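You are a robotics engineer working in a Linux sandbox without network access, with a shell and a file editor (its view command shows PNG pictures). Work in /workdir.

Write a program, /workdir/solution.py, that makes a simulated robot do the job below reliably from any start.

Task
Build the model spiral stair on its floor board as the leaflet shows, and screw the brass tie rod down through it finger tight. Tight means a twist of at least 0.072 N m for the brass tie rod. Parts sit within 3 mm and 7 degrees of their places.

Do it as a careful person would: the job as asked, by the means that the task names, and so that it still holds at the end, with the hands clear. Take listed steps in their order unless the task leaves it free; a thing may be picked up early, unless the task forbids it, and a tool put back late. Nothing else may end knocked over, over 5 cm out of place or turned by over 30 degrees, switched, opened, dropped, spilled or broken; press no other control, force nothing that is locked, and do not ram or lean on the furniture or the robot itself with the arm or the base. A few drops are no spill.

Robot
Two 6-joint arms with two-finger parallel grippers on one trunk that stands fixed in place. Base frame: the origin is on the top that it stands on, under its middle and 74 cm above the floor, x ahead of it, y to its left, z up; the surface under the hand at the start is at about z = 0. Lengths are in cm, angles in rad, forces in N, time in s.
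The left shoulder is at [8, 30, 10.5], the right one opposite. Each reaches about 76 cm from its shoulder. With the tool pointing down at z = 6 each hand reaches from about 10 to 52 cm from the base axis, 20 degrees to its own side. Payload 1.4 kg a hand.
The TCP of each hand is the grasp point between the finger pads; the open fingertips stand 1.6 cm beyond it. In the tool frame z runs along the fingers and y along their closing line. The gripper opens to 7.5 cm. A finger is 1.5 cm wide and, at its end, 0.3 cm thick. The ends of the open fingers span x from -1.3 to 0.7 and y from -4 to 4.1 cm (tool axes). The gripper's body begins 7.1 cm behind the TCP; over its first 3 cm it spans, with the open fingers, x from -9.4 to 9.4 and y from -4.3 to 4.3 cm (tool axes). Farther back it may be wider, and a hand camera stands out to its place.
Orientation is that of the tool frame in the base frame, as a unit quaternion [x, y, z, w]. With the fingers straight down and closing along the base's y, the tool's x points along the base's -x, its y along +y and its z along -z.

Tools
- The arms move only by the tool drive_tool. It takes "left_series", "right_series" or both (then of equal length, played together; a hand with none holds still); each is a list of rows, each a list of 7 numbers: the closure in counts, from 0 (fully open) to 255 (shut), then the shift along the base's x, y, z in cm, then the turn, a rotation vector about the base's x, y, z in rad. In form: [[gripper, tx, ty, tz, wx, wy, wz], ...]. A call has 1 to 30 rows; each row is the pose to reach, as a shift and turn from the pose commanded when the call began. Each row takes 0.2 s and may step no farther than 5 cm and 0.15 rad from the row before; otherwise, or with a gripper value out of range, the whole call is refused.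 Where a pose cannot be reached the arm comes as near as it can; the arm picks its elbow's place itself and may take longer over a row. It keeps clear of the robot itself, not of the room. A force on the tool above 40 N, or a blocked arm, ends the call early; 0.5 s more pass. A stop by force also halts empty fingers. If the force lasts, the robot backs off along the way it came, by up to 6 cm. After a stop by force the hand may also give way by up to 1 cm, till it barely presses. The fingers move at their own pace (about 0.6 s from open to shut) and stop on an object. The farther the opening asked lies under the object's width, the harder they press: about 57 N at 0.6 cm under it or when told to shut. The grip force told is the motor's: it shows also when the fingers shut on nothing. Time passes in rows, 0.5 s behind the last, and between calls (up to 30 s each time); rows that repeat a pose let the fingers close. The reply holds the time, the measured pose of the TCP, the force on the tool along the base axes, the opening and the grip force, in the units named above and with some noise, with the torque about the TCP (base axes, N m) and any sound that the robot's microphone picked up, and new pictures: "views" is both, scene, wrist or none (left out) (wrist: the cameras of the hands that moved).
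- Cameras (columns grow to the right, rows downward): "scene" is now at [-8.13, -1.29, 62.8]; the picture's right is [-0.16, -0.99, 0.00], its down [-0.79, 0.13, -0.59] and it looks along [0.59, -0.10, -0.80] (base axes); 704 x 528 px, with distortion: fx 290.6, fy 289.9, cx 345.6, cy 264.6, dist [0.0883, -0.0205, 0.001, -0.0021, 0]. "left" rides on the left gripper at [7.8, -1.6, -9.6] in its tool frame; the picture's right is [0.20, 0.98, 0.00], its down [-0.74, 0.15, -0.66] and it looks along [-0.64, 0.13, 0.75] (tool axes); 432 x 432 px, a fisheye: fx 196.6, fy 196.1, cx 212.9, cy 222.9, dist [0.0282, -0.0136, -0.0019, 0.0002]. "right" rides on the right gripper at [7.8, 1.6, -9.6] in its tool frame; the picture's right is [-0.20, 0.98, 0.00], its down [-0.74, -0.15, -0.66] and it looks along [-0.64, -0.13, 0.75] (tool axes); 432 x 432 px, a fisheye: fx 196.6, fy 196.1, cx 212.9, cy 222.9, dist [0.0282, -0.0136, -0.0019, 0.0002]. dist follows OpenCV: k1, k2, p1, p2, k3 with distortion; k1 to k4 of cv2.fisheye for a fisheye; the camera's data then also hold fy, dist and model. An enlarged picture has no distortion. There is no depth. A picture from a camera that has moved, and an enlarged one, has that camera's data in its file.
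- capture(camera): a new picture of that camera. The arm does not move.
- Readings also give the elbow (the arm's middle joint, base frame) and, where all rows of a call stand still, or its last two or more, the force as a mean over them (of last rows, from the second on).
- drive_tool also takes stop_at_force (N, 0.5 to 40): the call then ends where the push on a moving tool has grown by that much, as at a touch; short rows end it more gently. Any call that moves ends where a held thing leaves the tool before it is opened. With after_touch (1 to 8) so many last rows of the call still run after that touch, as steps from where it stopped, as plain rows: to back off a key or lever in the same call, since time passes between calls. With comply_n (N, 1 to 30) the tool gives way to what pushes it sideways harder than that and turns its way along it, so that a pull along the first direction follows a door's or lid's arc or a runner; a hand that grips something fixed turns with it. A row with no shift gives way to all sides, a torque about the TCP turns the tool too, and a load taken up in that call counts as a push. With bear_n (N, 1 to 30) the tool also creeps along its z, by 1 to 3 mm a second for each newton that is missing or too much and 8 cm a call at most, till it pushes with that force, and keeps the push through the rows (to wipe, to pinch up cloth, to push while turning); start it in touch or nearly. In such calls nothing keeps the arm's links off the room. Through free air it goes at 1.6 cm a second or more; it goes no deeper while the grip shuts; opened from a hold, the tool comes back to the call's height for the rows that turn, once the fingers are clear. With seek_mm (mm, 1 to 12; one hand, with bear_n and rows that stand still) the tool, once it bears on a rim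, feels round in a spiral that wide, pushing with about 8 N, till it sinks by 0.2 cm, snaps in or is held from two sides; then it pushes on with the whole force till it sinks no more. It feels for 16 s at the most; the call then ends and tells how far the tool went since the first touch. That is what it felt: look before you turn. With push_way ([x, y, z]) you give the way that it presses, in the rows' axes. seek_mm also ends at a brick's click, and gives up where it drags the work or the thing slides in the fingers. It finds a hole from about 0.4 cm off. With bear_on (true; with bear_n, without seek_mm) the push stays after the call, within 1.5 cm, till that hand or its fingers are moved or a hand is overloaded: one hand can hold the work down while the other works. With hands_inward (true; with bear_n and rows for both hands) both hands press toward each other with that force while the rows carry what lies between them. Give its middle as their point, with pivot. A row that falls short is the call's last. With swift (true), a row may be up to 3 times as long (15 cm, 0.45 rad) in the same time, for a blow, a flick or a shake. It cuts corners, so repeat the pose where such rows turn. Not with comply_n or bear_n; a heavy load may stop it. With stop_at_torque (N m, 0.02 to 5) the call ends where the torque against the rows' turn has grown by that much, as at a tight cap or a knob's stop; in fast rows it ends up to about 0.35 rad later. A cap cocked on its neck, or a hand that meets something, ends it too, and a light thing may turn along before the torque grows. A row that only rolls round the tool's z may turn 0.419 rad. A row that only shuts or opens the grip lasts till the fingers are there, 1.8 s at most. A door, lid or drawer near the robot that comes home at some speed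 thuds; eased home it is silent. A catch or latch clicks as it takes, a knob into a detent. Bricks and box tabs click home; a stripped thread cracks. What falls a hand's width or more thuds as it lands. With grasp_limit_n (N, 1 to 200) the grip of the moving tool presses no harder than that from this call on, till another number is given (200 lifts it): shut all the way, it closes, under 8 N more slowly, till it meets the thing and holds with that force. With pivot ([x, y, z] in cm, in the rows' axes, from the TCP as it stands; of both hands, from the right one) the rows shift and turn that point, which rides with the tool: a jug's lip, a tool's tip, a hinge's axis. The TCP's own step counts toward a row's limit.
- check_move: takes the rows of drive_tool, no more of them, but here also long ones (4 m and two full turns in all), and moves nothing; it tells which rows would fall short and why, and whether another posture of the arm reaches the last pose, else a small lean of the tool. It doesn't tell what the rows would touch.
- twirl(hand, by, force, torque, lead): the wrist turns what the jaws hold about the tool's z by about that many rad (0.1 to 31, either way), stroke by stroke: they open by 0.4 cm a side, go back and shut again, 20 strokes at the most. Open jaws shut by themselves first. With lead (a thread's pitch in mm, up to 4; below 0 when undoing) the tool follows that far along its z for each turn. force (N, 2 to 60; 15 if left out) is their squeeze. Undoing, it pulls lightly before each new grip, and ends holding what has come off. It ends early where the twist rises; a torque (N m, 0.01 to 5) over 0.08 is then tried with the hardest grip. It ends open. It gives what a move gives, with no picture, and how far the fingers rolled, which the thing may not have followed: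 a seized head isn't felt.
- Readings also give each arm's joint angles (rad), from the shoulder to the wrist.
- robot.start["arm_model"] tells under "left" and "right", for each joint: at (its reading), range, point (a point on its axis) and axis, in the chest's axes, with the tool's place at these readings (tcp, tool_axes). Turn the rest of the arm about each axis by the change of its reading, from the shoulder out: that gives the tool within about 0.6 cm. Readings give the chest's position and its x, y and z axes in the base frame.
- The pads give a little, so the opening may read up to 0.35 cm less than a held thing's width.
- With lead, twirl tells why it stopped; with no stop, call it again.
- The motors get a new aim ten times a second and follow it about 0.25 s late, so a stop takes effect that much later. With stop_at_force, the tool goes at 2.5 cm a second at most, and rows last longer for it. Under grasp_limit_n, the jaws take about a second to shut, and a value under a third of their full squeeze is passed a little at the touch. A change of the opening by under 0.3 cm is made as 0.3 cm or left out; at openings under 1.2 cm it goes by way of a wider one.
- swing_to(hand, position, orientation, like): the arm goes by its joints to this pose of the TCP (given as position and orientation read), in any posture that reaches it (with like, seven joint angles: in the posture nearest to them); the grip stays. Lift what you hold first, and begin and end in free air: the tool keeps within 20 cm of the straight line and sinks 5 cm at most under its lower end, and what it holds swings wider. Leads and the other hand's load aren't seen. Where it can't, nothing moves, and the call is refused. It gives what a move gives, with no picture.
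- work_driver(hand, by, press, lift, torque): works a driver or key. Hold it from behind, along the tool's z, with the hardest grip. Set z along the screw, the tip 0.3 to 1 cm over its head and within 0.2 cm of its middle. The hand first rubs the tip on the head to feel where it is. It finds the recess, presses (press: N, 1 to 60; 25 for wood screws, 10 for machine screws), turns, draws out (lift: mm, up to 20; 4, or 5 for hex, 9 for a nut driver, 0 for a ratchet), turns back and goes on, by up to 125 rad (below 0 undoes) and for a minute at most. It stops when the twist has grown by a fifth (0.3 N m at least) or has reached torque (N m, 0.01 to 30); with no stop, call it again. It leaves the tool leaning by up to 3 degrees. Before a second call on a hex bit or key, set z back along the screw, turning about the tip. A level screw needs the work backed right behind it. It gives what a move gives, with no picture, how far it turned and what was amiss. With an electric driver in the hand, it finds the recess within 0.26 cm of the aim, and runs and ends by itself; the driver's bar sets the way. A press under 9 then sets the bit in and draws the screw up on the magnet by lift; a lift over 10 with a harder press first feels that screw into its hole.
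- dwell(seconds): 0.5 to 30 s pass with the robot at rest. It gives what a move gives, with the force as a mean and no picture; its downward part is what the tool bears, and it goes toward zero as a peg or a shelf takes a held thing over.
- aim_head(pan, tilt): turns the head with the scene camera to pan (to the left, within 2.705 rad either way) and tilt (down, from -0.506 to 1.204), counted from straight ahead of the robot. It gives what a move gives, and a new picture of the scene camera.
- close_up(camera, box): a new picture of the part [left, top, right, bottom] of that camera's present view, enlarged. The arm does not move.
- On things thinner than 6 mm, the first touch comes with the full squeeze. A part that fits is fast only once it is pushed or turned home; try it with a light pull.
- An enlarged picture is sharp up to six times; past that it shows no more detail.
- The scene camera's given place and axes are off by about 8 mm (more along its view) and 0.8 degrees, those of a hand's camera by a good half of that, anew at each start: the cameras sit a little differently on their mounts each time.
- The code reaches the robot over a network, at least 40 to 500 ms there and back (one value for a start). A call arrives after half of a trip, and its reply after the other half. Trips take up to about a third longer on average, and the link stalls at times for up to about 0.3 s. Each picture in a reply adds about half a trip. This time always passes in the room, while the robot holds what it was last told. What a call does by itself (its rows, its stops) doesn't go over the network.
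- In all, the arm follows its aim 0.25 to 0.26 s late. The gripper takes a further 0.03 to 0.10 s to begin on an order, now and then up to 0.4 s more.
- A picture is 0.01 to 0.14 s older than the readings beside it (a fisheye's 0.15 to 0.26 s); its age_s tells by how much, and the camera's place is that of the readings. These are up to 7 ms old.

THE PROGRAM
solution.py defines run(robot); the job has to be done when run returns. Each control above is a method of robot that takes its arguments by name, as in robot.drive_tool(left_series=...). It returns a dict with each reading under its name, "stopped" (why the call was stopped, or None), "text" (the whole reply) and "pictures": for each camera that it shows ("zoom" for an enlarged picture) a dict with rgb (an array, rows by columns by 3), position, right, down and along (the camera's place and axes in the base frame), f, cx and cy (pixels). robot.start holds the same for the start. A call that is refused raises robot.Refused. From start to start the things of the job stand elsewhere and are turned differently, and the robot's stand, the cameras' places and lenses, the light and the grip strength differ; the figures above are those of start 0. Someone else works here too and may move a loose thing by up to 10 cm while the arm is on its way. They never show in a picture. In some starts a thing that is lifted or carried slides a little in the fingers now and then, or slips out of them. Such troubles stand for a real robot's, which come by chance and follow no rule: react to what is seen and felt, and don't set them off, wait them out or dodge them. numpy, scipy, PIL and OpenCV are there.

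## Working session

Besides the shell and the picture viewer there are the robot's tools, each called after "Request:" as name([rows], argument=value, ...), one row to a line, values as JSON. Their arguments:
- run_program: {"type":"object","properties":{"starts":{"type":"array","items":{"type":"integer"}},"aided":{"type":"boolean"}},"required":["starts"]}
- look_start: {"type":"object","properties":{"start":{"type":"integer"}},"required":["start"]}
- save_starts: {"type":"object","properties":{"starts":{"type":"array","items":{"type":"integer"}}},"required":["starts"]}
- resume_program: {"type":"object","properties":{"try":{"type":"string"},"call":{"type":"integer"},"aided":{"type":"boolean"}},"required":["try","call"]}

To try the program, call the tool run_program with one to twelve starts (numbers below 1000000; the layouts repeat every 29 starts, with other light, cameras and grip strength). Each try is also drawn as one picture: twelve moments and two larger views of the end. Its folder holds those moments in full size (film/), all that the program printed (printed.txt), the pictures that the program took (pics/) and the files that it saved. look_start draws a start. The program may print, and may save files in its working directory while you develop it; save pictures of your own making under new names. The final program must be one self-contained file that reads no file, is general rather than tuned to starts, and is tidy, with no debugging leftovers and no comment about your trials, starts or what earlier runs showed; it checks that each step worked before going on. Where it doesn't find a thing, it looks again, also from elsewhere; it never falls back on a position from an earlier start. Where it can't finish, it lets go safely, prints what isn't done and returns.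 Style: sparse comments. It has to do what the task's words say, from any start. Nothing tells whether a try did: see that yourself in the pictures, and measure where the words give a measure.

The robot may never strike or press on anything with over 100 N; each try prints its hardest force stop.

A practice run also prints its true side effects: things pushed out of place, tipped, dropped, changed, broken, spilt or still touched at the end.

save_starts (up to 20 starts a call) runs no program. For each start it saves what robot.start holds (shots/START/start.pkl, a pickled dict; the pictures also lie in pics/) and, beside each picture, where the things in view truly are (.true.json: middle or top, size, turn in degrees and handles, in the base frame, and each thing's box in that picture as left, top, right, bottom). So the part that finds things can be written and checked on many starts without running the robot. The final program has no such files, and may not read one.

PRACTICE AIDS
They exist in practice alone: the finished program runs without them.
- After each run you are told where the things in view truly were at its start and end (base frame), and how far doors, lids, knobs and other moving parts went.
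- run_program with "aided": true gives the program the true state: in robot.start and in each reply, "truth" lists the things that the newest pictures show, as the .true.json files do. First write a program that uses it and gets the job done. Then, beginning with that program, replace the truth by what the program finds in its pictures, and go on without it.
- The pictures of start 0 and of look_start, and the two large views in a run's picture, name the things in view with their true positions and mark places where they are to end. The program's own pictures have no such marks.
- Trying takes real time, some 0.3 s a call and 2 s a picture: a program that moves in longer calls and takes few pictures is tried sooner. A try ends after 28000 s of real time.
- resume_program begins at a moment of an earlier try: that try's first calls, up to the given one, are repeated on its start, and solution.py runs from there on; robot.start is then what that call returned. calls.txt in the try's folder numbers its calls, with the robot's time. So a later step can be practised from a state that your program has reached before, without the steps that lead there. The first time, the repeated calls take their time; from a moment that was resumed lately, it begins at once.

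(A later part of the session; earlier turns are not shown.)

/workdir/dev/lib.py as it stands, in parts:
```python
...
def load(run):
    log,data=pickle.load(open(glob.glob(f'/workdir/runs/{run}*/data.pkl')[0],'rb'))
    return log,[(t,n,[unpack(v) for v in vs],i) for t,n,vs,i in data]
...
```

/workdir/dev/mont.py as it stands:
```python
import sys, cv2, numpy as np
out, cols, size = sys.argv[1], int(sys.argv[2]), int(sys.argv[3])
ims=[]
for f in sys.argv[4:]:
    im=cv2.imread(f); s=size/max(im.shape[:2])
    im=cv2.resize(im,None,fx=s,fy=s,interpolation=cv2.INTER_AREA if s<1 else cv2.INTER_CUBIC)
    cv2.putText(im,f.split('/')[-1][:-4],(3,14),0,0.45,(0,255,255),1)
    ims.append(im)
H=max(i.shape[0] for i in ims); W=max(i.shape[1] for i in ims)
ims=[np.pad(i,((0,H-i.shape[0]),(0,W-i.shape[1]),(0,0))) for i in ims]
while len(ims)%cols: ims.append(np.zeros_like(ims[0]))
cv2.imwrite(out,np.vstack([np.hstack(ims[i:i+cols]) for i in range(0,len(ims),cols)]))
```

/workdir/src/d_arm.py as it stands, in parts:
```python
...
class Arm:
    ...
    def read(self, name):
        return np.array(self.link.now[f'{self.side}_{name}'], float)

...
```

```bash
cd /workdir; grep -v -E "settle|pulse|detect" runs/009_start0/log.txt | cut -c1-230 | head -120
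```

```text
[1 0s] mount left [ 0.39  0.1  -0.11  0.14  0.12 -0.1 ] 0.93
[4 2s] mount left [ 0.09  0.04 -0.14  0.12  0.19  0.1 ] 0.77
[6 8s] mount right [ 0.91 -0.4  -1.45 -0.08  0.2   0.07] 0.967
[9 11s] mount right [-0.02  0.01  0.   -0.21  0.25  0.01] 0.829
[13 19s] floor board [31.77 -7.22  0.98 -0.17  0.05 -1.34] 1.935
[14 19s] leaflet 0.91 [53.27 -3.5   0.   -2.    0.    0.  ]
[15 19s] rod in its stand [25.26 19.94  0.17 -0.5  -0.31 -0.31] 1.592
[21 19s] parts [('t', 45.0, 18.0, -131.0), ('t', 17.0, -23.0, -155.0), ('t', 23.0, -26.0, 8.0), ('t', 36.0, 9.0, 165.0), ('t', 40.0, -31.0, 51.0), ('t', 18.0, -6.0, -128.0), ('t', 22.0, 7.0, 57.0), ('t', 34.0, 27.0, -114.0), ('t',
[21 19s] plan [(0, 0, 5.4), (1, 3, 5.1), (2, 8, 7.8), (3, 5, 4.0), (4, 1, 4.4), (5, 7, 5.6), (6, 2, 4.2), (7, 6, 4.4), (8, 4, 4.1), (9, 9, 30.0)]
[21 19s] CHOSE left tread [  45.49   17.88    0.   -130.6     0.      0.  ] grasp yaw 180.0 tilt 0.42 False
[21 19s] route left 1 [[27.0, -8.0, 14.0]]
[23 37s] seek stair [-10.77  15.03  -1.66   0.97   0.79  -1.51] 0.915
[23 37s] route left 2 [[36.0, 9.0, 13.0], [45.0, 17.0, 10.0]]
[25 44s] glance innovation [-3.03 -5.47  1.1   0.63  1.15  0.19] 2 2
[28 47s] near [ 0.29 -0.1  -0.53 -0.22  0.22 -0.25] 0.942
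[32 56s] gripped 1.94 27.5 [ 0.75 -0.42 -0.76  0.17 -0.1  -0.19]
[35 59s] in hand [ 0.05 -1.09  0.22  0.2  -0.16  0.65] 0.923 1.92
[35 59s] route left 2 [[34.0, 2.0, 13.0], [30.0, -8.0, 11.0]]
[38 66s] sight: part in seat [ 1.76 12.32 63.25  0.25 -0.63  0.31] 0.869 0.875 innov [-1.91  2.06 -0.75  0.91  0.18 -0.16] F [ 0.1 -1.5  0.3]
[47 81s] sight: part in seat [ 1.55 -0.79  7.25  0.14  0.29  0.55] 0.9 0.906 innov [-0.64 -0.27  0.08  0.12  0.27 -0.1 ] F [ 0.4 -0.5  0. ]
[54 91s] sight: part in seat [-0.15 -0.13  7.66  0.18  0.7   0.41] 0.913 0.902 innov [ 0.07  0.16  0.22 -0.03 -0.04  0.04] F [ 0.   0.7 -0.9]
[59 98s] sight: part in seat [ 0.32  0.01  2.16  0.36 -0.24  0.11] 0.912 0.92 innov [ 0.1  -0.02  0.07  0.01 -0.02 -0.01] F [ 0.1 -0.1 -0.1]
[63 103s] sight: part in seat [ 0.03 -0.29  0.24  0.21 -0.24  0.28] 0.902 0.917 innov [ 0.63  0.4  -0.09 -0.04 -0.01  0.12] F [-0.7  0.6 -0.7]
[66 106s] sight: part in seat [-0.54 -0.39 -0.07  0.23  0.05 -0.05] 0.907 0.877 innov [0.35 0.24 0.01 0.02 0.02 0.03] F [-0.9  0.2 -0.8]
[66 106s] SEATED 0 0.232
[67 109s] plan [(1, 4, 4.0), (2, 2, 6.1), (3, 7, 6.5), (4, 0, 4.4), (5, 6, 5.6), (6, 1, 4.2), (7, 5, 4.4), (8, 3, 4.1), (9, 8, 30.0)]
[67 109s] CHOSE right tread [  18.09   -6.32    0.   -127.98    0.      0.  ] grasp yaw -168.0 tilt 0.42 False
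[67 109s] route left 1 [[22.0, 55.0, 25.0]]
[68 119s] route right 1 [[29.0, -4.0, 14.0]]
[70 124s] seek stair [-18.56  11.88  -2.4    2.12   1.22  -2.36] 0.971
[70 124s] route right 2 [[23.0, -7.0, 16.0], [18.0, -7.0, 10.0]]
[72 130s] glance innovation [-0.09 -2.64 -1.62  0.59 -0.86 -0.18] 1 1
[75 133s] near [ 0.76 -1.35 -0.13 -0.24  0.12 -0.06] 0.914
[79 142s] gripped 1.9 27.1 [-0.26  0.29 -0.34 -0.04 -0.31 -0.22]
[82 145s] in hand [-0.71 -0.7   0.58  0.13 -0.14  0.82] 0.895 1.88
[82 145s] route right 2 [[22.0, -9.0, 17.0], [31.0, -9.0, 11.0]]
[85 151s]    top [-0.19 -0.35 -0.34  0.34  0.03 -0.02] 0.826
[85 151s] sight: part in seat [ 1.09 16.36 43.89  0.7  -0.09 -0.4 ] 0.946 0.948 innov [-0.03 -0.02 -0.53  0.15 -0.37  0.22] F [ 0.4 -0.7 -0.9]
[94 166s]    top [-0.34 -0.57 -0.35  0.36 -0.01 -0.05] 0.846
[94 166s] sight: part in seat [-0.19  1.51  7.53 -0.25  0.42  0.3 ] 0.915 0.9 innov [ 0.61 -1.01  0.25 -0.07  0.16 -0.19] F [-1.4 -1.7 -0.8]
[101 176s]    top [-0.28 -0.44 -0.04  0.51  0.11 -0.01] 0.867
[101 176s] sight: part in seat [-0.87 -0.61  8.17  0.21  0.8   0.82] 0.935 0.87 innov [ 0.39 -0.51  0.23  0.06 -0.14 -0.02] F [1.7 0.3 0.1]
[108 186s]    top [-0.31 -0.37 -0.23  0.41 -0.02  0.01] 0.843
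[108 186s] sight: part in seat [ 0.12 -0.08  8.61  0.04  0.5   0.76] 0.956 0.917 innov [-0.37  0.16 -0.45 -0.03  0.15  0.02] F [ 1.1 -0.4  1.1]
[111 190s]    top [-0.42 -0.58 -0.39  0.27 -0.06  0.03] 0.845
[111 190s] sight: part in seat [ 0.45 -0.22  2.36 -0.03 -0.01  0.01] 0.919 0.898 innov [-0.66  0.9   0.1   0.1  -0.04  0.17] F [ 0.6  0.6 -0.6]
[114 194s]    top [-0.36 -0.34 -0.33 -0.04 -0.05  0.04] 0.843
[114 194s] sight: part in seat [-0.1  -0.26  0.53 -0.    0.12 -0.08] 0.937 0.899 innov [-0.05  0.33  0.1   0.07 -0.21  0.11] F [ 0.  -0.5 -0.3]
[117 197s]    top [-0.46 -0.47 -0.42 -0.28 -0.03 -0.  ] 0.845
[117 197s] sight: part in seat [ 0.07 -0.21  0.51 -0.16  0.19  0.07] 0.945 0.912 innov [-0.18 -0.05  0.09 -0.18  0.16 -0.1 ] F [-1.   0.4 -0.2]
[117 197s] SEATED 1 -0.161
[118 201s] plan [(2, 2, 6.1), (3, 6, 6.5), (4, 0, 4.1), (5, 5, 5.6), (6, 1, 4.1), (7, 4, 4.4), (8, 3, 4.1), (9, 7, 30.0)]
[118 201s] CHOSE left tread [ 36.07   8.72   0.   165.09   0.     0.  ] grasp yaw 84.0 tilt 0.42 False
[118 201s] route right 1 [[21.0, -53.0, 25.0]]
[119 208s] route left 1 [[36.0, 9.0, 10.0]]
[122 216s] glance innovation [ 0.32 -6.8   3.78 -1.1   1.01  1.  ] 3 3
[125 220s] near [ 0.63  1.03 -1.23 -1.21  0.47 -0.18] 0.9
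[130 230s] gripped 1.88 26.0 [-0.68  0.5   3.87  0.76  0.76 -0.04]
[133 233s] in hand [0.13 1.95 0.08 0.38 0.48 0.95] 0.676 1.88
[133 233s] route left 2 [[39.0, 3.0, 14.0], [32.0, -8.0, 12.0]]
[136 240s]    top [-0.08  0.03  0.01 -0.36  0.06  0.06] 0.924
[136 240s] sight: part in seat [-0.55 15.12 32.58 -0.12 -0.04  0.14] 0.706 0.919 innov [ 0.31 -1.26 -0.61 -0.44  0.29 -0.17] F [ 1.3 -1.3  0.5]
[141 248s]    top [-0.09 -0.06  0.23 -0.58  0.09  0.05] 0.816
[141 248s] sight: part in seat [-0.12 -0.37  8.68 -0.4  -0.35  0.16] 0.759 0.852 innov [ 0.39  0.43  0.7  -0.01  0.11 -0.04] F [-1.2  0.7 -0.6]
[145 253s]    top [-0.09 -0.25  0.24 -0.41 -0.02 -0.05] 0.869
[145 253s] sight: part in seat [-0.16  0.25  2.31 -0.3  -0.33 -0.4 ] 0.753 0.846 innov [-0.42 -0.08 -0.19 -0.12  0.13 -0.13] F [-0.2 -0.5  1.1]
[149 258s]    top [-0.11 -0.34  0.36 -0.22 -0.02 -0.05] 0.842
[149 258s] sight: part in seat [-0.12  0.12  0.01 -0.24 -0.43 -0.03] 0.755 0.854 innov [0.27 0.04 0.12 0.01 0.13 0.09] F [0.  0.3 0.7]
[152 262s]    top [-0.09 -0.22  0.27 -0.16  0.01 -0.02] 0.816
[152 262s] sight: part in seat [-0.05  0.33 -0.3  -0.61 -0.55  0.25] 0.791 0.857 innov [ 0.14  0.02 -0.05 -0.21 -0.16 -0.01] F [ 0.2 -0.2  0.5]
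[152 262s] SEATED 2 -0.613
[153 265s] plan [(3, 5, 6.5), (4, 0, 4.1), (5, 4, 5.7), (6, 1, 4.1), (7, 3, 4.4), (8, 2, 4.1), (9, 6, 30.0)]
[153 265s] CHOSE left tread [ 15.08  21.07   0.   -55.3    0.     0.  ] grasp yaw 72.0 tilt 0.42 False
[153 265s] route left 2 [[18.0, 12.0, 16.0], [14.0, 21.0, 10.0]]
[155 272s] glance innovation [-2.35  0.11  1.91  1.33  0.28  0.64] 2 2
[158 276s] near [ 0.87 -0.57 -1.27  0.24  0.24 -0.16] 0.906
[161 282s] gripped 1.92 26.1 [ 0.05  0.13 -0.33  0.12  0.5   0.17]
[164 286s] in hand [ 0.02 -0.14 -0.14  0.22 -0.06  0.14] 0.863 1.9
[164 286s] route left 2 [[35.0, -6.0, 16.0], [33.0, -7.0, 13.0]]
[167 293s]    top [-0.06 -0.05 -0.03 -0.16 -0.17 -0.07] 0.892
[167 293s] sight: part in seat [ 1.38 16.48 31.48  0.59  0.4  -0.24] 0.789 0.921 innov [-0.91 -0.13  0.49  0.31 -0.23 -0.12] F [ 1.3 -0.3  1.2]
[176 307s]    top [-0.25  0.38 -0.31 -0.2   0.01  0.  ] 0.803
[176 307s] sight: part in seat [-1.94 -0.18  7.45 -1.11 -0.66  0.19] 0.715 0.799 innov [ 1.63  1.19 -0.18  0.02  0.01  0.12] F [-0.3  1.3 -0.6]
[179 311s]    top [-0.16  0.22 -0.19 -0.21  0.01  0.01] 0.803
[179 311s] sight: part in seat [ 0.95  0.06  7.68 -0.4  -0.42 -0.34] 0.716 0.804 innov [-0.91 -0.48  0.01  0.04  0.1  -0.2 ] F [ 1.6 -2.   0.5]
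[183 317s]    top [-0.15  0.16 -0.13 -0.22  0.01  0.01] 0.819
[183 317s] sight: part in seat [ 0.08  0.11  8.42  0.11 -0.2  -0.44] 0.712 0.798 innov [-0.02  0.19 -0.17  0.04 -0.02 -0.02] F [-0.4  1.5 -0.2]
[188 324s]    top [-0.08  0.22 -0.24 -0.17 -0.05 -0.01] 0.801
[188 324s] sight: part in seat [-0.    0.93  1.95 -0.18 -0.11  0.1 ] 0.734 0.789 innov [-0.11  0.01  0.5  -0.    0.19  0.19] F [-1.5  2.1 -2.5]
[192 330s]    top [-0.14  0.16  0.01 -0.43  0.16  0.  ] 0.796
[192 330s] sight: part in seat [ 0.27  0.56  0.25 -0.1  -0.51  0.56] 0.766 0.833 innov [-0.28 -0.41 -0.1  -0.05  0.36 -0.04] F [-0.2  0.4 -0.4]
[195 333s]    top [-0.05  0.15 -0.19 -0.31 -0.04 -0.03] 0.831
[195 333s] sight: part in seat [ 0.13  0.31 -0.09 -1.52 -0.12  0.45] 0.774 0.834 innov [-0.03  0.38 -0.13  0.   -0.43 -0.05] F [-1.8  0.2  0.4]
[195 333s] SEATED 3 -1.523
[196 336s] plan [(4, 0, 4.1), (5, 4, 5.6), (6, 1, 4.1), (7, 3, 4.5), (8, 2, 4.1), (9, 5, 30.0)]
[196 336s] CHOSE right tread [  17.21  -22.81    0.   -155.2     0.      0.  ] grasp yaw 144.0 tilt 0.28 False
[196 336s] route left 1 [[22.0, 55.0, 25.0]]
[197 344s] route right 1 [[17.0, -23.0, 10.0]]
[199 348s] glance innovation [ 2.01  5.03 -0.35  0.7  -0.2  -0.12] 2 2
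[202 352s] near [ 0.13 -0.72 -0.1  -0.4   0.05 -0.5 ] 0.931
[204 357s] gripped 1.9 26.5 [-0.13 -0.21  0.2  -0.15 -0.4   0.55]
[207 360s] in hand [ 0.28  0.2   0.09 -0.02  0.06 -0.24] 0.834 1.9
[207 360s] route right 2 [[38.0, -11.0, 23.0], [33.0, -8.0, 14.0]]
[210 367s]    top [-0.45 -0.39  0.12 -0.38 -0.03 -0.26] 0.938
[210 367s] sight: part in seat [ 3.78 14.92 28.54  0.11  0.41 -0.22] 0.852 0.815 innov [ 2.68 -0.93  0.58  0.47 -0.92 -0.32] F [-1.5 -2.5 -2.1]
[214 372s]    top [ 0.2  -0.17  0.08 -0.64 -0.01  0.07] 0.923
[214 372s] sight: part in seat [-1.01 -0.49  7.37  0.45 -0.28  0.57] 0.859 0.849 innov [-0.64  0.34 -0.13  0.07  0.22  0.38] F [1.9 2.6 0.8]
[221 383s]    top [ 0.33 -0.18  0.5  -1.    0.01  0.11] 0.936
[221 383s] sight: part in seat [ 0.16  0.45  8.71 -0.44 -0.35  0.04] 0.846 0.877 innov [ 0.25 -0.26 -0.27  0.09  0.02 -0.29] F [1.2 0.7 0.2]
[226 390s]    top [-1.06 -0.2  -0.32 -0.25 -0.16 -0.38] 0.772
[226 390s] sight: part in seat [ 1.54 -1.45  5.91  0.45  2.07 -0.52] 0.774 0.684 innov [-0.25  0.71 -0.05  1.06 -0.11  0.48] F [-0.2 -0.5  0.7]
[230 396s]    top [ 0.81 -0.28  0.69 -1.33  0.22  0.37] 0.933
[230 396s] sight: part in seat [-3.38  0.77  7.53 -0.11 -0.1  -0.08] 0.81 0.767 innov [-0.16  0.22  0.21 -0.61  0.01 -0.2 ] F [-0.4 -0.6 -0.2]
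[238 408s]    top [ 0.17 -0.26  0.38 -1.37  0.04  0.06] 0.941
[238 408s] sight: part in seat [ 0.68  0.3   9.07 -0.25 -0.16  0.28] 0.853 0.9 innov [ 0.29 -1.03 -0.06 -0.45  0.01 -0.34] F [-1.1 -0.4 -1.1]
[243 415s]    top [-0.72 -0.24 -0.41 -0.67 -0.25 -0.32] 0.87
[243 415s] sight: part in seat [ 1.08 -0.42  5.84  0.1   1.3  -0.2 ] 0.779 0.727 innov [ 0.4   0.42 -0.19  1.01 -0.27  0.16] F [-1.7 -2.   1.2]
[250 426s]    top [ 0.2  -0.31  0.52 -0.72  0.04  0.06] 0.934
[250 426s] sight: part in seat [-1.84  1.04  7.97 -0.54 -0.73  0.04] 0.824 0.887 innov [-0.02 -0.79  0.22 -0.95  0.26 -0.26] F [ 0.1  0.2 -0.4]
[257 437s]    top [ 0.2  -0.33  0.47 -0.73  0.04  0.03] 0.931
```

View /workdir/runs/009_start0/film.png

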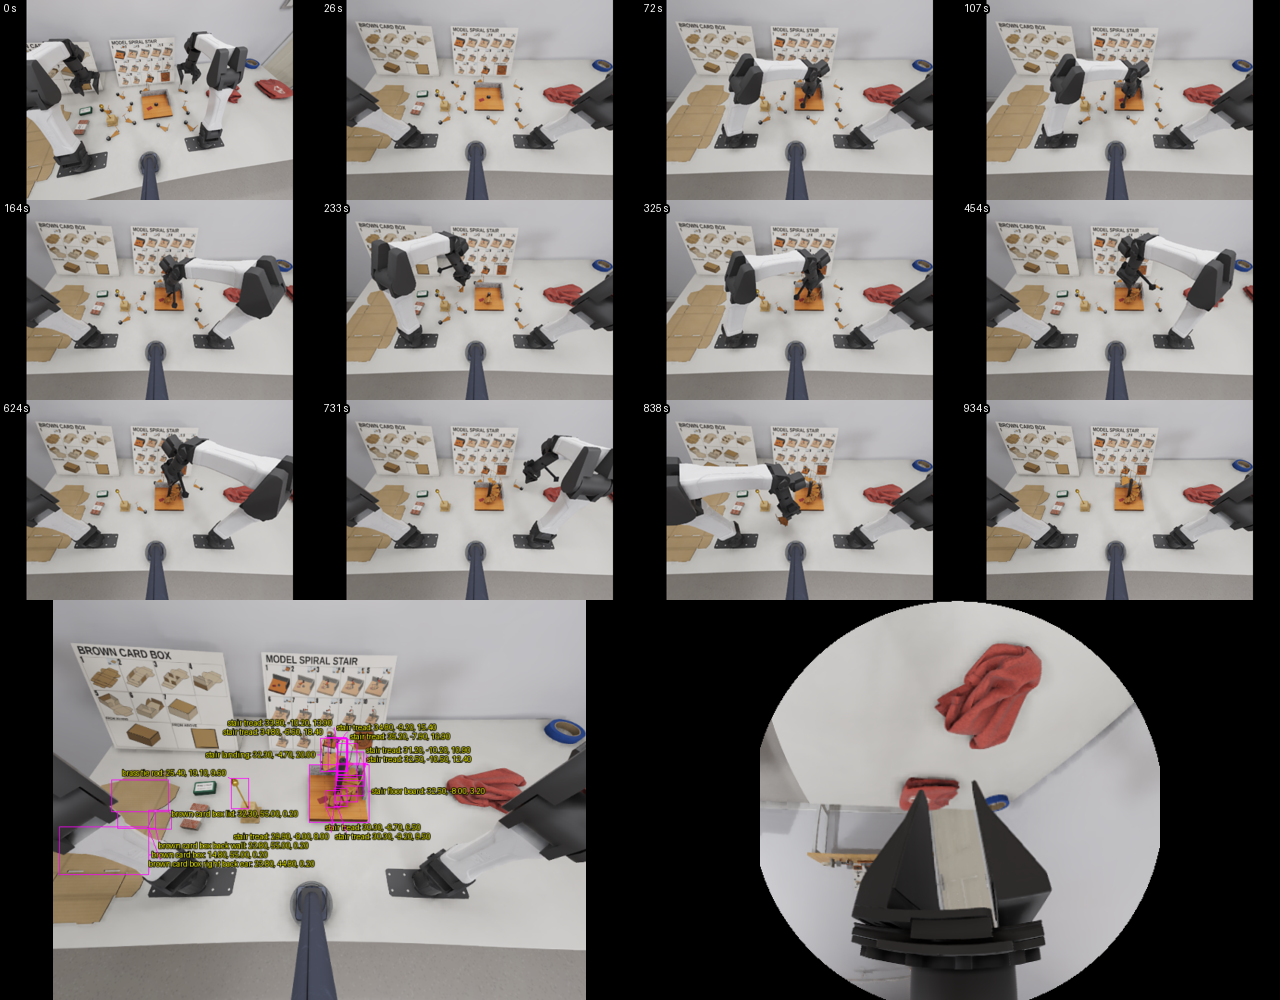

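```bash
cd /workdir; grep -v -E "settle|pulse|detect|   top|route" runs/009_start0/log.txt | cut -c1-200 | sed 's/sight: part in seat//; s/innov.*F/F/' | tail -n +85; tail -3 runs/009_start0/calls.txt
```

```text
[272 469s] glance innovation [  4.03 -10.57   3.86  -1.12  -0.01   1.34] 1 1
[275 472s] near [-0.09  2.86 -0.02 -1.63 -0.01 -0.53] 0.87
[280 482s] gripped 1.92 26.9 [-0.99  2.56  0.67  0.77  0.11 -0.48]
[283 485s] in hand [-0.82  1.85  0.22  0.76  0.18  1.56] 0.832 1.9
[286 491s]  [ 2.28 16.05 32.42  0.19  0.29 -0.47] 0.823 0.858 F [ 1.5 -3.   2.4]
[293 503s]  [-1.19 -0.36  8.45  0.29  0.05 -0.19] 0.828 0.794 F [ 0.4 -1.1  0.9]
[300 514s]  [ 2.06 -0.08  8.88  0.05 -0.63 -0.5 ] 0.841 0.784 F [-0.5 -1.2  0.2]
[305 521s]  [-0.04 -1.13  8.42  0.   -0.2  -0.11] 0.833 0.788 F [-0.3  0.2 -0.9]
[308 524s]  [-0.16 -0.18  8.53  0.09 -0.18 -0.41] 0.837 0.804 F [-1.8  1.6 -1.1]
[313 531s]  [ 0.1   0.29 -0.07 -0.69  0.38  0.14] 0.801 0.789 F [ 2.2 -4.1  1.6]
[315 531s]  [ 0.13  0.3  -0.07 -0.78  0.38  0.12] 0.797 0.781 F [ 2.2 -4.1  1.6]
[318 536s]  [ 0.17  0.41 -0.12 -0.29  0.88  0.06] 0.837 0.797 F [ 1.3 -2.1  1.5]
[318 536s] SEATED 5 -0.407
[319 540s] plan [(6, 0, 4.1), (7, 1, 4.1), (8, 2, 4.6), (9, 3, 30.0)]
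[319 540s] CHOSE right tread [ 23.18 -26.22   0.     8.35   0.     0.  ] grasp yaw 60.0 tilt 0.42 False
[322 553s] glance innovation [ 3.81  2.46  2.65  0.6  -1.36  0.48] 1 1
[325 557s] near [ 0.01 -0.27 -0.96  0.   -0.31 -0.55] 0.894
[330 568s] gripped 1.9 27.3 [ 0.76  0.4   1.72 -0.14 -0.69  0.44]
[333 571s] in hand [-0.04 -0.77 -0.46  0.16 -0.19 -0.47] 0.777 1.88
[336 578s]  [-2.76 13.28 29.33  0.39  0.77  0.3 ] 0.831 0.85 F [-1.6 -1.8 -1.2]
[343 589s]  [ 0.11  0.15  7.81 -0.06 -0.15  0.45] 0.813 0.826 F [-1.  -1.4 -1.2]
[348 596s]  [ 0.1  -0.7   5.61 -0.15 -0.15 -0.53] 0.815 0.791 F [0.5 0.  0.5]
[355 607s]  [-1.47 -0.21  7.54  0.3   0.24 -0.73] 0.818 0.804 F [-1.6 -0.7 -1.4]
[362 617s]  [ 1.1  -0.37  7.69 -0.22 -0.41 -0.41] 0.839 0.798 F [-0.1 -0.7  0.5]
[367 624s]  [ 0.25 -0.17  8.5   0.03 -0.33 -0.53] 0.814 0.803 F [-0.2 -0.4  0.5]
[372 631s]  [-0.39 -0.36  3.26 -0.   -0.23 -0.35] 0.766 0.8 F [-0.5 -0.2  0.1]
[375 635s]  [-0.17  0.08  0.44 -0.23 -0.17  0.22] 0.761 0.795 F [0.8 0.2 1.3]
[378 638s]  [-0.24  0.03  0.27  0.23  0.56  0.02] 0.827 0.809 F [-0.2 -0.1  0.1]
[378 638s] SEATED 6 0.232
[379 642s] plan [(7, 1, 4.5), (8, 0, 4.1), (9, 2, 30.0)]
[379 642s] CHOSE right tread [21.99  7.35  0.   58.81  0.    0.  ] grasp yaw 24.0 tilt 0.42 False
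[381 647s] glance innovation [ 5.4  -5.69 -2.03 -0.04 -0.73  2.6 ] 1 1
[384 650s] near [ 0.84 -0.86 -1.58 -0.36 -0.36 -0.47] 0.924
[388 659s] gripped 1.9 25.9 [ 0.26  0.3  -0.56  0.07  0.07  0.4 ]
[391 662s] in hand [ 0.35 -0.7  -0.02  0.21  0.04  0.26] 0.828 1.9
[394 667s]  [-3.63 14.63 28.93 -0.21  0.86  0.67] 0.862 0.825 F [ 0.2  0.3 -0.5]
[398 673s]  [-0.31  0.08  9.37 -0.01  0.08 -0.5 ] 0.944 0.773 F [ 0.7 -0.1  0.6]
[403 680s]  [ 1.18  0.61  6.88 -0.28 -0.43 -0.63] 0.91 0.759 F [0.8 0.  3.1]
[410 691s]  [ 0.61  0.78  7.72  0.04  0.07 -0.39] 0.915 0.775 F [ 0.  -0.8 -0.8]
[417 702s]  [ 1.54  1.77  9.44 -0.21 -0.33 -0.71] 0.841 0.769 F [-0.4 -1.1 -0.6]
[421 707s]  [-0.56 -0.24  8.74  0.02  0.09 -0.3 ] 0.92 0.761 F [ 0.2 -0.4 -0.2]
[426 714s]  [ 0.04 -0.55  2.57  0.14 -1.03  0.13] 0.924 0.766 F [-1.3 -0.9 -1.1]
[430 720s]  [ 0.13 -0.25  0.31 -0.53 -0.59 -0.23] 0.959 0.783 F [-0.1 -0.1  1.1]
[433 722s]  [-0.18 -0.27  0.36 -0.43 -0.01 -0.57] 0.933 0.771 F [-0.4 -0.6 -1.5]
[433 722s] SEATED 7 -0.426
[434 726s] plan [(8, 0, 4.1), (9, 1, 30.0)]
[434 726s] CHOSE right tread [ 40.16 -30.81   0.    51.02   0.     0.  ] grasp yaw 24.0 tilt 0.42 False
[436 731s] glance innovation [ 5.83  0.48  3.55  1.06 -2.19  0.12] 1 1
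[439 734s] near [ 0.18 -0.74 -0.95 -0.07 -0.29 -0.11] 0.967
[443 743s] gripped 1.92 25.1 [-0.39 -0.08 -0.74  0.46 -0.6   0.01]
[446 746s] in hand [ 0.95 -0.7  -0.58  0.24  0.16 -0.37] 0.893 1.9
[449 755s]  [-1.33 13.22 24.92  0.11  0.18  0.62] 0.882 0.859 F [-0.4 -0.8 -2.9]
[458 770s]  [ 0.52  0.21  8.46 -0.24 -0.03 -0.09] 0.908 0.854 F [-0.3 -1.8 -1.2]
[463 776s]  [ 0.83  0.28  2.21  0.01 -0.11 -0.17] 0.886 0.832 F [-0.9 -1.  -0.3]
[467 782s]  [0.3  0.08 0.1  0.04 0.42 0.04] 0.835 0.83 F [-0.8  0.1  0.7]
[470 785s]  [ 0.27  0.14  0.02 -0.12 -0.07 -0.31] 0.96 0.821 F [ 0.3  0.1 -0.3]
[470 785s] SEATED 8 -0.119
[471 789s] plan [(9, 0, 30.0)]
[473 795s] restage landing [  45.33    1.87    0.   -101.48    0.      0.  ] 9.189 [ 15.21   4.79   0.   116.78   0.     0.  ] 151
[473 795s] CHOSE left landing [  45.33    1.87    0.   -101.48    0.      0.  ] grasp yaw 96.0 tilt 0.42 [ 15.21   4.79   0.   116.78   0.     0.  ]
[475 807s] glance innovation [ 1.76 -1.32  2.18 -0.64 -0.18 -0.04] 1 1
[478 811s] near [ 0.28  0.69 -0.95 -1.37 -1.33 -0.08] 0.814
[483 821s] gripped 1.9 25.7 [-0.47  1.23  0.75  0.46 -0.08  0.12]
[486 824s] in hand [ 0.49 -0.33 -0.44  0.58 -1.17 -0.52] 0.871 1.9
[490 837s] in hand [ 3.06  1.65 -1.94  0.38  0.31  0.39] 0.786 1.9
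[495 848s] glance innovation [ 1.18 -5.22  2.03 -0.55  0.44  0.24] 1 1
[495 848s] plan [(9, 0, 4.9)]
[495 848s] CHOSE right landing [ 15.21   4.79   0.   116.78   0.     0.  ] grasp yaw -36.0 tilt 0.42 False
[500 869s] glance innovation [-1.87 -8.93 -5.15 -0.94 -0.06 -0.39] 1 1
[503 872s] near [ 0.29 -1.51 -0.51 -0.34 -0.1   0.03] 0.862
[508 882s] gripped 1.9 26.0 [-0.96  0.92  0.11 -0.18  0.61 -0.13]
[511 885s] in hand [-1.7  -0.55  0.94 -0.06  0.17 -0.05] 0.948 1.88
[514 891s]  [ 1.49 20.05 27.64  0.39  0.38 -0.5 ] 0.962 0.767 F [0.  0.  1.2]
[523 906s]  [-0.28 -1.9   8.12  0.03  0.3   0.56] 0.959 0.745 F [-0.3 -0.8 -1.3]
[526 909s]  [ 0.66  0.48  7.93  0.42 -0.   -0.11] 0.952 0.751 F [-0.4 -0.1 -0.2]
[531 916s]  [ 0.11 -0.7   2.15 -0.02  0.02  0.45] 0.965 0.774 F [-1.9 -2.1 -1.8]
[535 921s]  [ 0.68 -0.47  0.22 -0.42  0.02  0.3 ] 0.976 0.774 F [ 0.  -0.8 -1.9]
[538 924s]  [ 0.39 -0.36 -0.41 -0.24 -0.55  0.19] 0.967 0.768 F [-0.9 -0.1 -1.6]
[538 924s] SEATED 9 -0.237
538 925.5 s close_up
539 928.5 s drive_tool
540 933.4 s drive_tool
```

```bash
cd /workdir; python3 dev/mont.py /tmp/w/m.jpg 1 1300 runs/009_start0/d0221_sight.jpg runs/009_start0/d0226_sight.jpg
```

```text
(no output)
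```

View /tmp/w/m.jpg

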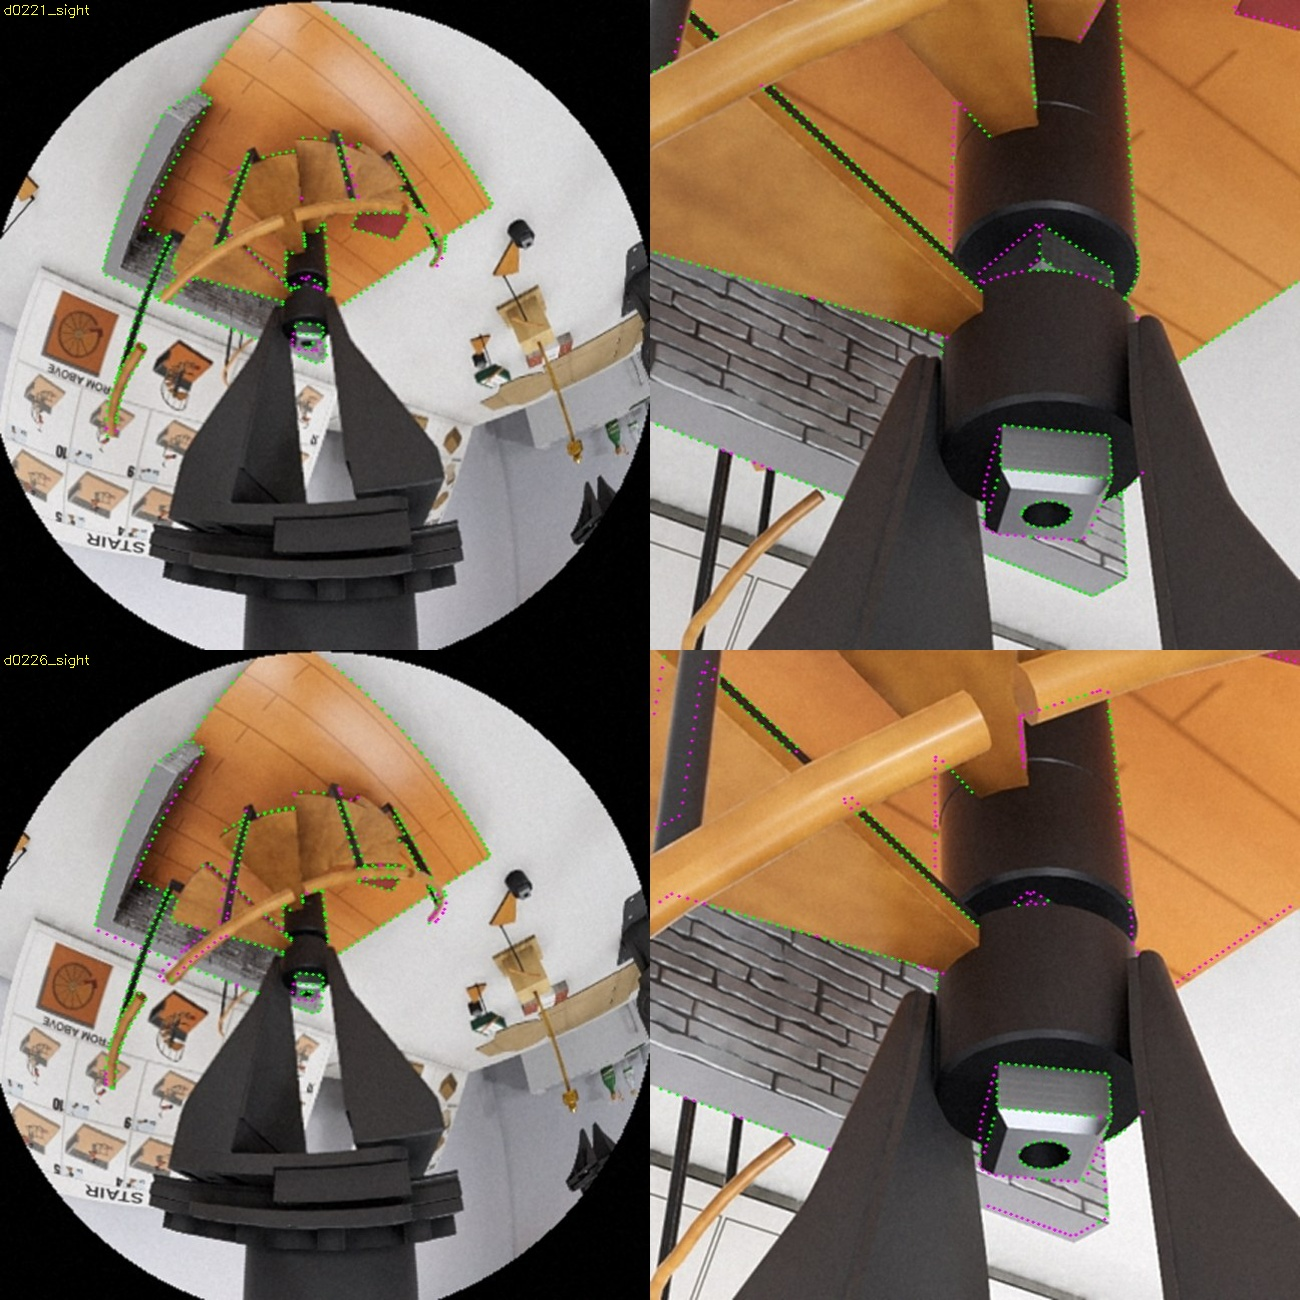

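```bash
cd /workdir; awk -F'[][ ]' '{n=$2+0} (n>=219&&n<=227)||(n>=343&&n<=349)||(n>=398&&n<=404)' runs/009_start0/log.txt | cut -c1-220; python3 - <<'E'
exec(open('/workdir/dev/lib.py').read())
log,data=load('009')
for i in list(range(219,226))+list(range(343,348))+list(range(398,403)):
    name,a,r=log[i]
    if name=='drive_tool':
        print(i+1,len(a['right_series']),np.array(a['right_series'])[[0,-2,-1],1:4].round(2).tolist(),r['right_position'],r['right_contact_force'],r['right_wrist_torque'])
print(log[223][2]['text'])
E
```

```text
[219 383s]       pulse [0. 0. 0. 0. 0. 0.] got [-0.    0.16  0.11 -0.1  -0.   -0.  ] slack [0. 0. 0. 0. 0. 0.]
[221 383s]    top [ 0.33 -0.18  0.5  -1.    0.01  0.11] 0.936
[221 383s] sight: part in seat [ 0.16  0.45  8.71 -0.44 -0.35  0.04] 0.846 0.877 innov [ 0.25 -0.26 -0.27  0.09  0.02 -0.29] F [1.2 0.7 0.2]
[222 387s]     settle [ 0.07  1.24 -2.57 -0.39  0.45 -0.22]
[223 388s]       pulse [ 0.    8.18  0.   -3.17 -4.03  4.63] got [-0.69  0.14 -0.15 -0.08 -0.43  0.21] slack [ 0.   18.32  0.   15.9  15.85 13.86]
[223 388s]     settle [-0.07  1.33 -2.57 -0.41  0.44 -0.18]
[224 390s]       pulse [ 0.    8.12  0.   -2.94 -5.03  4.13] got [ 1.02 -0.46 -0.06 -3.02 -6.53  7.08] slack [ 0.   24.32  0.   19.   19.45 18.28]
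[226 390s]    top [-1.06 -0.2  -0.32 -0.25 -0.16 -0.38] 0.772
[226 390s] sight: part in seat [ 1.54 -1.45  5.91  0.45  2.07 -0.52] 0.774 0.684 innov [-0.25  0.71 -0.05  1.06 -0.11  0.48] F [-0.2 -0.5  0.7]
[227 394s]     settle [ 1.04  1.7   2.26  0.43 -0.26  0.14]
[343 589s]    top [-0.07  0.83 -0.52 -1.04  0.14 -0.04] 0.854
[343 589s] sight: part in seat [ 0.11  0.15  7.81 -0.06 -0.15  0.45] 0.813 0.826 innov [ 0.37  0.73 -0.05  0.08  0.05 -0.1 ] F [-1.  -1.4 -1.2]
[344 593s]     settle [ 0.36 -0.74  0.84 -0.03 -0.17 -0.22]
[345 594s]       pulse [0.   0.   0.   0.   4.92 0.  ] got [-0.76  0.13  0.17 -0.07  1.21 -0.29] slack [ 0.    0.    0.    0.   12.57  0.  ]
[345 594s]     settle [ 0.07 -0.36  0.92  0.03 -0.14 -0.16]
[346 596s]       pulse [ 0.   -2.77  0.    0.    1.95  0.  ] got [  1.49 -11.02  -0.45   0.04   3.04   0.64] slack [ 0.   25.25  0.    0.   14.81  0.  ]
[348 596s]    top [ 0.13  1.01 -0.83 -0.97  0.   -0.06] 0.845
[348 596s] sight: part in seat [ 0.1  -0.7   5.61 -0.15 -0.15 -0.53] 0.815 0.791 innov [ 0.4  -0.71  0.06  0.12  0.   -0.26] F [0.5 0.  0.5]
[348 596s]     settle [ 0.44  0.81  2.95 -0.38  0.39  0.15]
[349 600s]       pulse [  0.     0.   -10.78   6.5   -2.57  -2.95] got [ 0.41 -0.09 -5.06 10.67 -6.14 -0.84] slack [ 0.    0.   15.68 18.97 16.15 13.06]
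[349 600s]     settle [ 2.24  0.9   2.02 -0.4  -0.05 -0.06]
[398 673s]    top [ 0.62  0.85 -0.78 -0.06  0.21 -0.13] 0.791
[398 673s] sight: part in seat [-0.31  0.08  9.37 -0.01  0.08 -0.5 ] 0.944 0.773 innov [ 0.16  0.14  0.11  0.16 -0.06  0.08] F [ 0.7 -0.1  0.6]
[399 677s]     settle [-4.78 -3.54 -4.68 -0.92  1.08  0.08]
[400 679s]       pulse [ 0.    8.78  0.   27.08 -3.1   0.  ] got [-0.47  1.28 -3.68 18.34 -3.63  0.17] slack [ 0.   18.78  0.   19.47 12.98  0.  ]
[400 679s]     settle [-1.88 -1.56 -4.28 -0.46  0.27  0.03]
[401 680s]       pulse [ 0.    0.   12.93  0.    0.    1.53] got [ 1.08 -1.38  1.32 -0.62  0.09  3.62] slack [ 0.    0.   17.    0.    0.   19.17]
[403 680s]    top [ 0.84  1.07 -1.   -0.2   0.25 -0.1 ] 0.79
[403 680s] sight: part in seat [ 1.18  0.61  6.88 -0.28 -0.43 -0.63] 0.91 0.759 innov [ 0.76 -0.27  0.01  0.29 -0.37 -0.14] F [0.8 0.  3.1]
[403 680s]     settle [-1.03 -0.42  1.7  -0.63  0.43  0.28]
[404 684s]       pulse [ 0.   -5.42  0.    3.15 -3.44 -5.7 ] got [ -2.52  -3.97  -0.53  18.04 -10.34  -6.92] slack [ 0.   25.22  0.   24.71 12.65 12.66]
[404 684s]     settle [ 2.68  2.13  1.34 -0.37 -0.45 -0.17]
222 5 [[0.07, -0.18, 0.12], [0.05, -0.18, -0.19], [-0.04, 0.0, -0.63]] [32.79, -8.3, 11.82] [-1.2, -1.4, 0.5] [0.01, -0.04, 0.0]
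223 4 [[0.08, 0.49, -0.57], [0.08, 0.49, -0.57], [-0.0, -0.01, -0.0]] [32.8, -8.3, 11.82] [-1.5, -1.1, 0.5] [-0.01, -0.05, 0.02]
224 4 [[0.09, 0.6, -0.76], [0.09, 0.6, -0.76], [0.0, -0.0, 0.0]] [32.74, -8.13, 11.84] [-0.2, -0.5, 0.7] [0.09, 0.01, -0.01]
344 4 [[0.11, -0.15, -0.2], [0.11, -0.15, -0.2], [-0.03, -0.03, -0.61]] [32.76, -8.04, 14.71] [1.0, -0.1, 0.5] [0.0, -0.03, 0.0]
345 4 [[0.15, -0.15, -0.06], [0.15, -0.15, -0.06], [0.01, 0.01, -0.08]] [32.79, -8.08, 14.7] [-0.5, 0.2, -0.9] [0.05, 0.02, 0.01]
346 4 [[0.05, -0.28, 0.92], [0.05, -0.28, 0.92], [-0.01, -0.01, 0.08]] [32.75, -8.1, 15.08] [0.5, 0.0, 0.5] [0.03, -0.01, -0.01]
399 5 [[0.11, 0.34, -1.3], [0.12, 0.33, -1.64], [0.02, 0.04, -0.65]] [33.31, -7.78, 16.23] [1.0, 1.1, 5.2] [0.04, 0.02, -0.04]
400 4 [[-0.42, -0.09, -0.69], [-0.42, -0.09, -0.69], [-0.0, -0.0, 0.03]] [33.02, -7.98, 16.19] [-2.9, -1.5, 0.6] [0.03, -0.03, 0.01]
401 4 [[-0.33, -0.18, -0.51], [-0.33, -0.18, -0.51], [-0.02, -0.02, 0.01]] [32.98, -7.94, 16.2] [0.8, 0.0, 3.1] [-0.02, 0.03, 0.0]
t: 390.3
left_position: [22.79, 53.45, 25.11]
left_orientation: [-0.445, 0.867, 0.103, 0.2]
left_contact_force: [0.3, -0.6, -1.6]
left_wrist_torque: [-0.01, 0.02, 0.0]
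left_finger_gap: 3.31
left_gripper_force: 0.0
left_joint angles: [-0.949, -0.077, 0.0, 1.4, 1.363, 1.571, -0.002]
left_elbow: [5.99, 29.99, 36.81]
right_position: [32.74, -8.13, 11.84]
right_orientation: [-0.471, 0.87, 0.05, 0.132]
right_contact_force: [-0.2, -0.5, 0.7]
right_wrist_torque: [0.09, 0.01, -0.01]
right_finger_gap: 1.9
right_gripper_force: 26.0
right_joint angles: [0.7, 0.18, 0.0, 1.646, 1.035, 1.525, -0.286]
right_elbow: [11.1, -25.7, 36.49]
right joints allow a turn about the tool's z of: [2.443, -1.745]
chest position: [-0.01, -0.01, 10.49]
chest axes: [[1.0, 0.0, 0.0], [0.0, 1.0, 0.0], [0.0, 0.0, 1.0]]
head pan, tilt: [0.0, 1.002]
```

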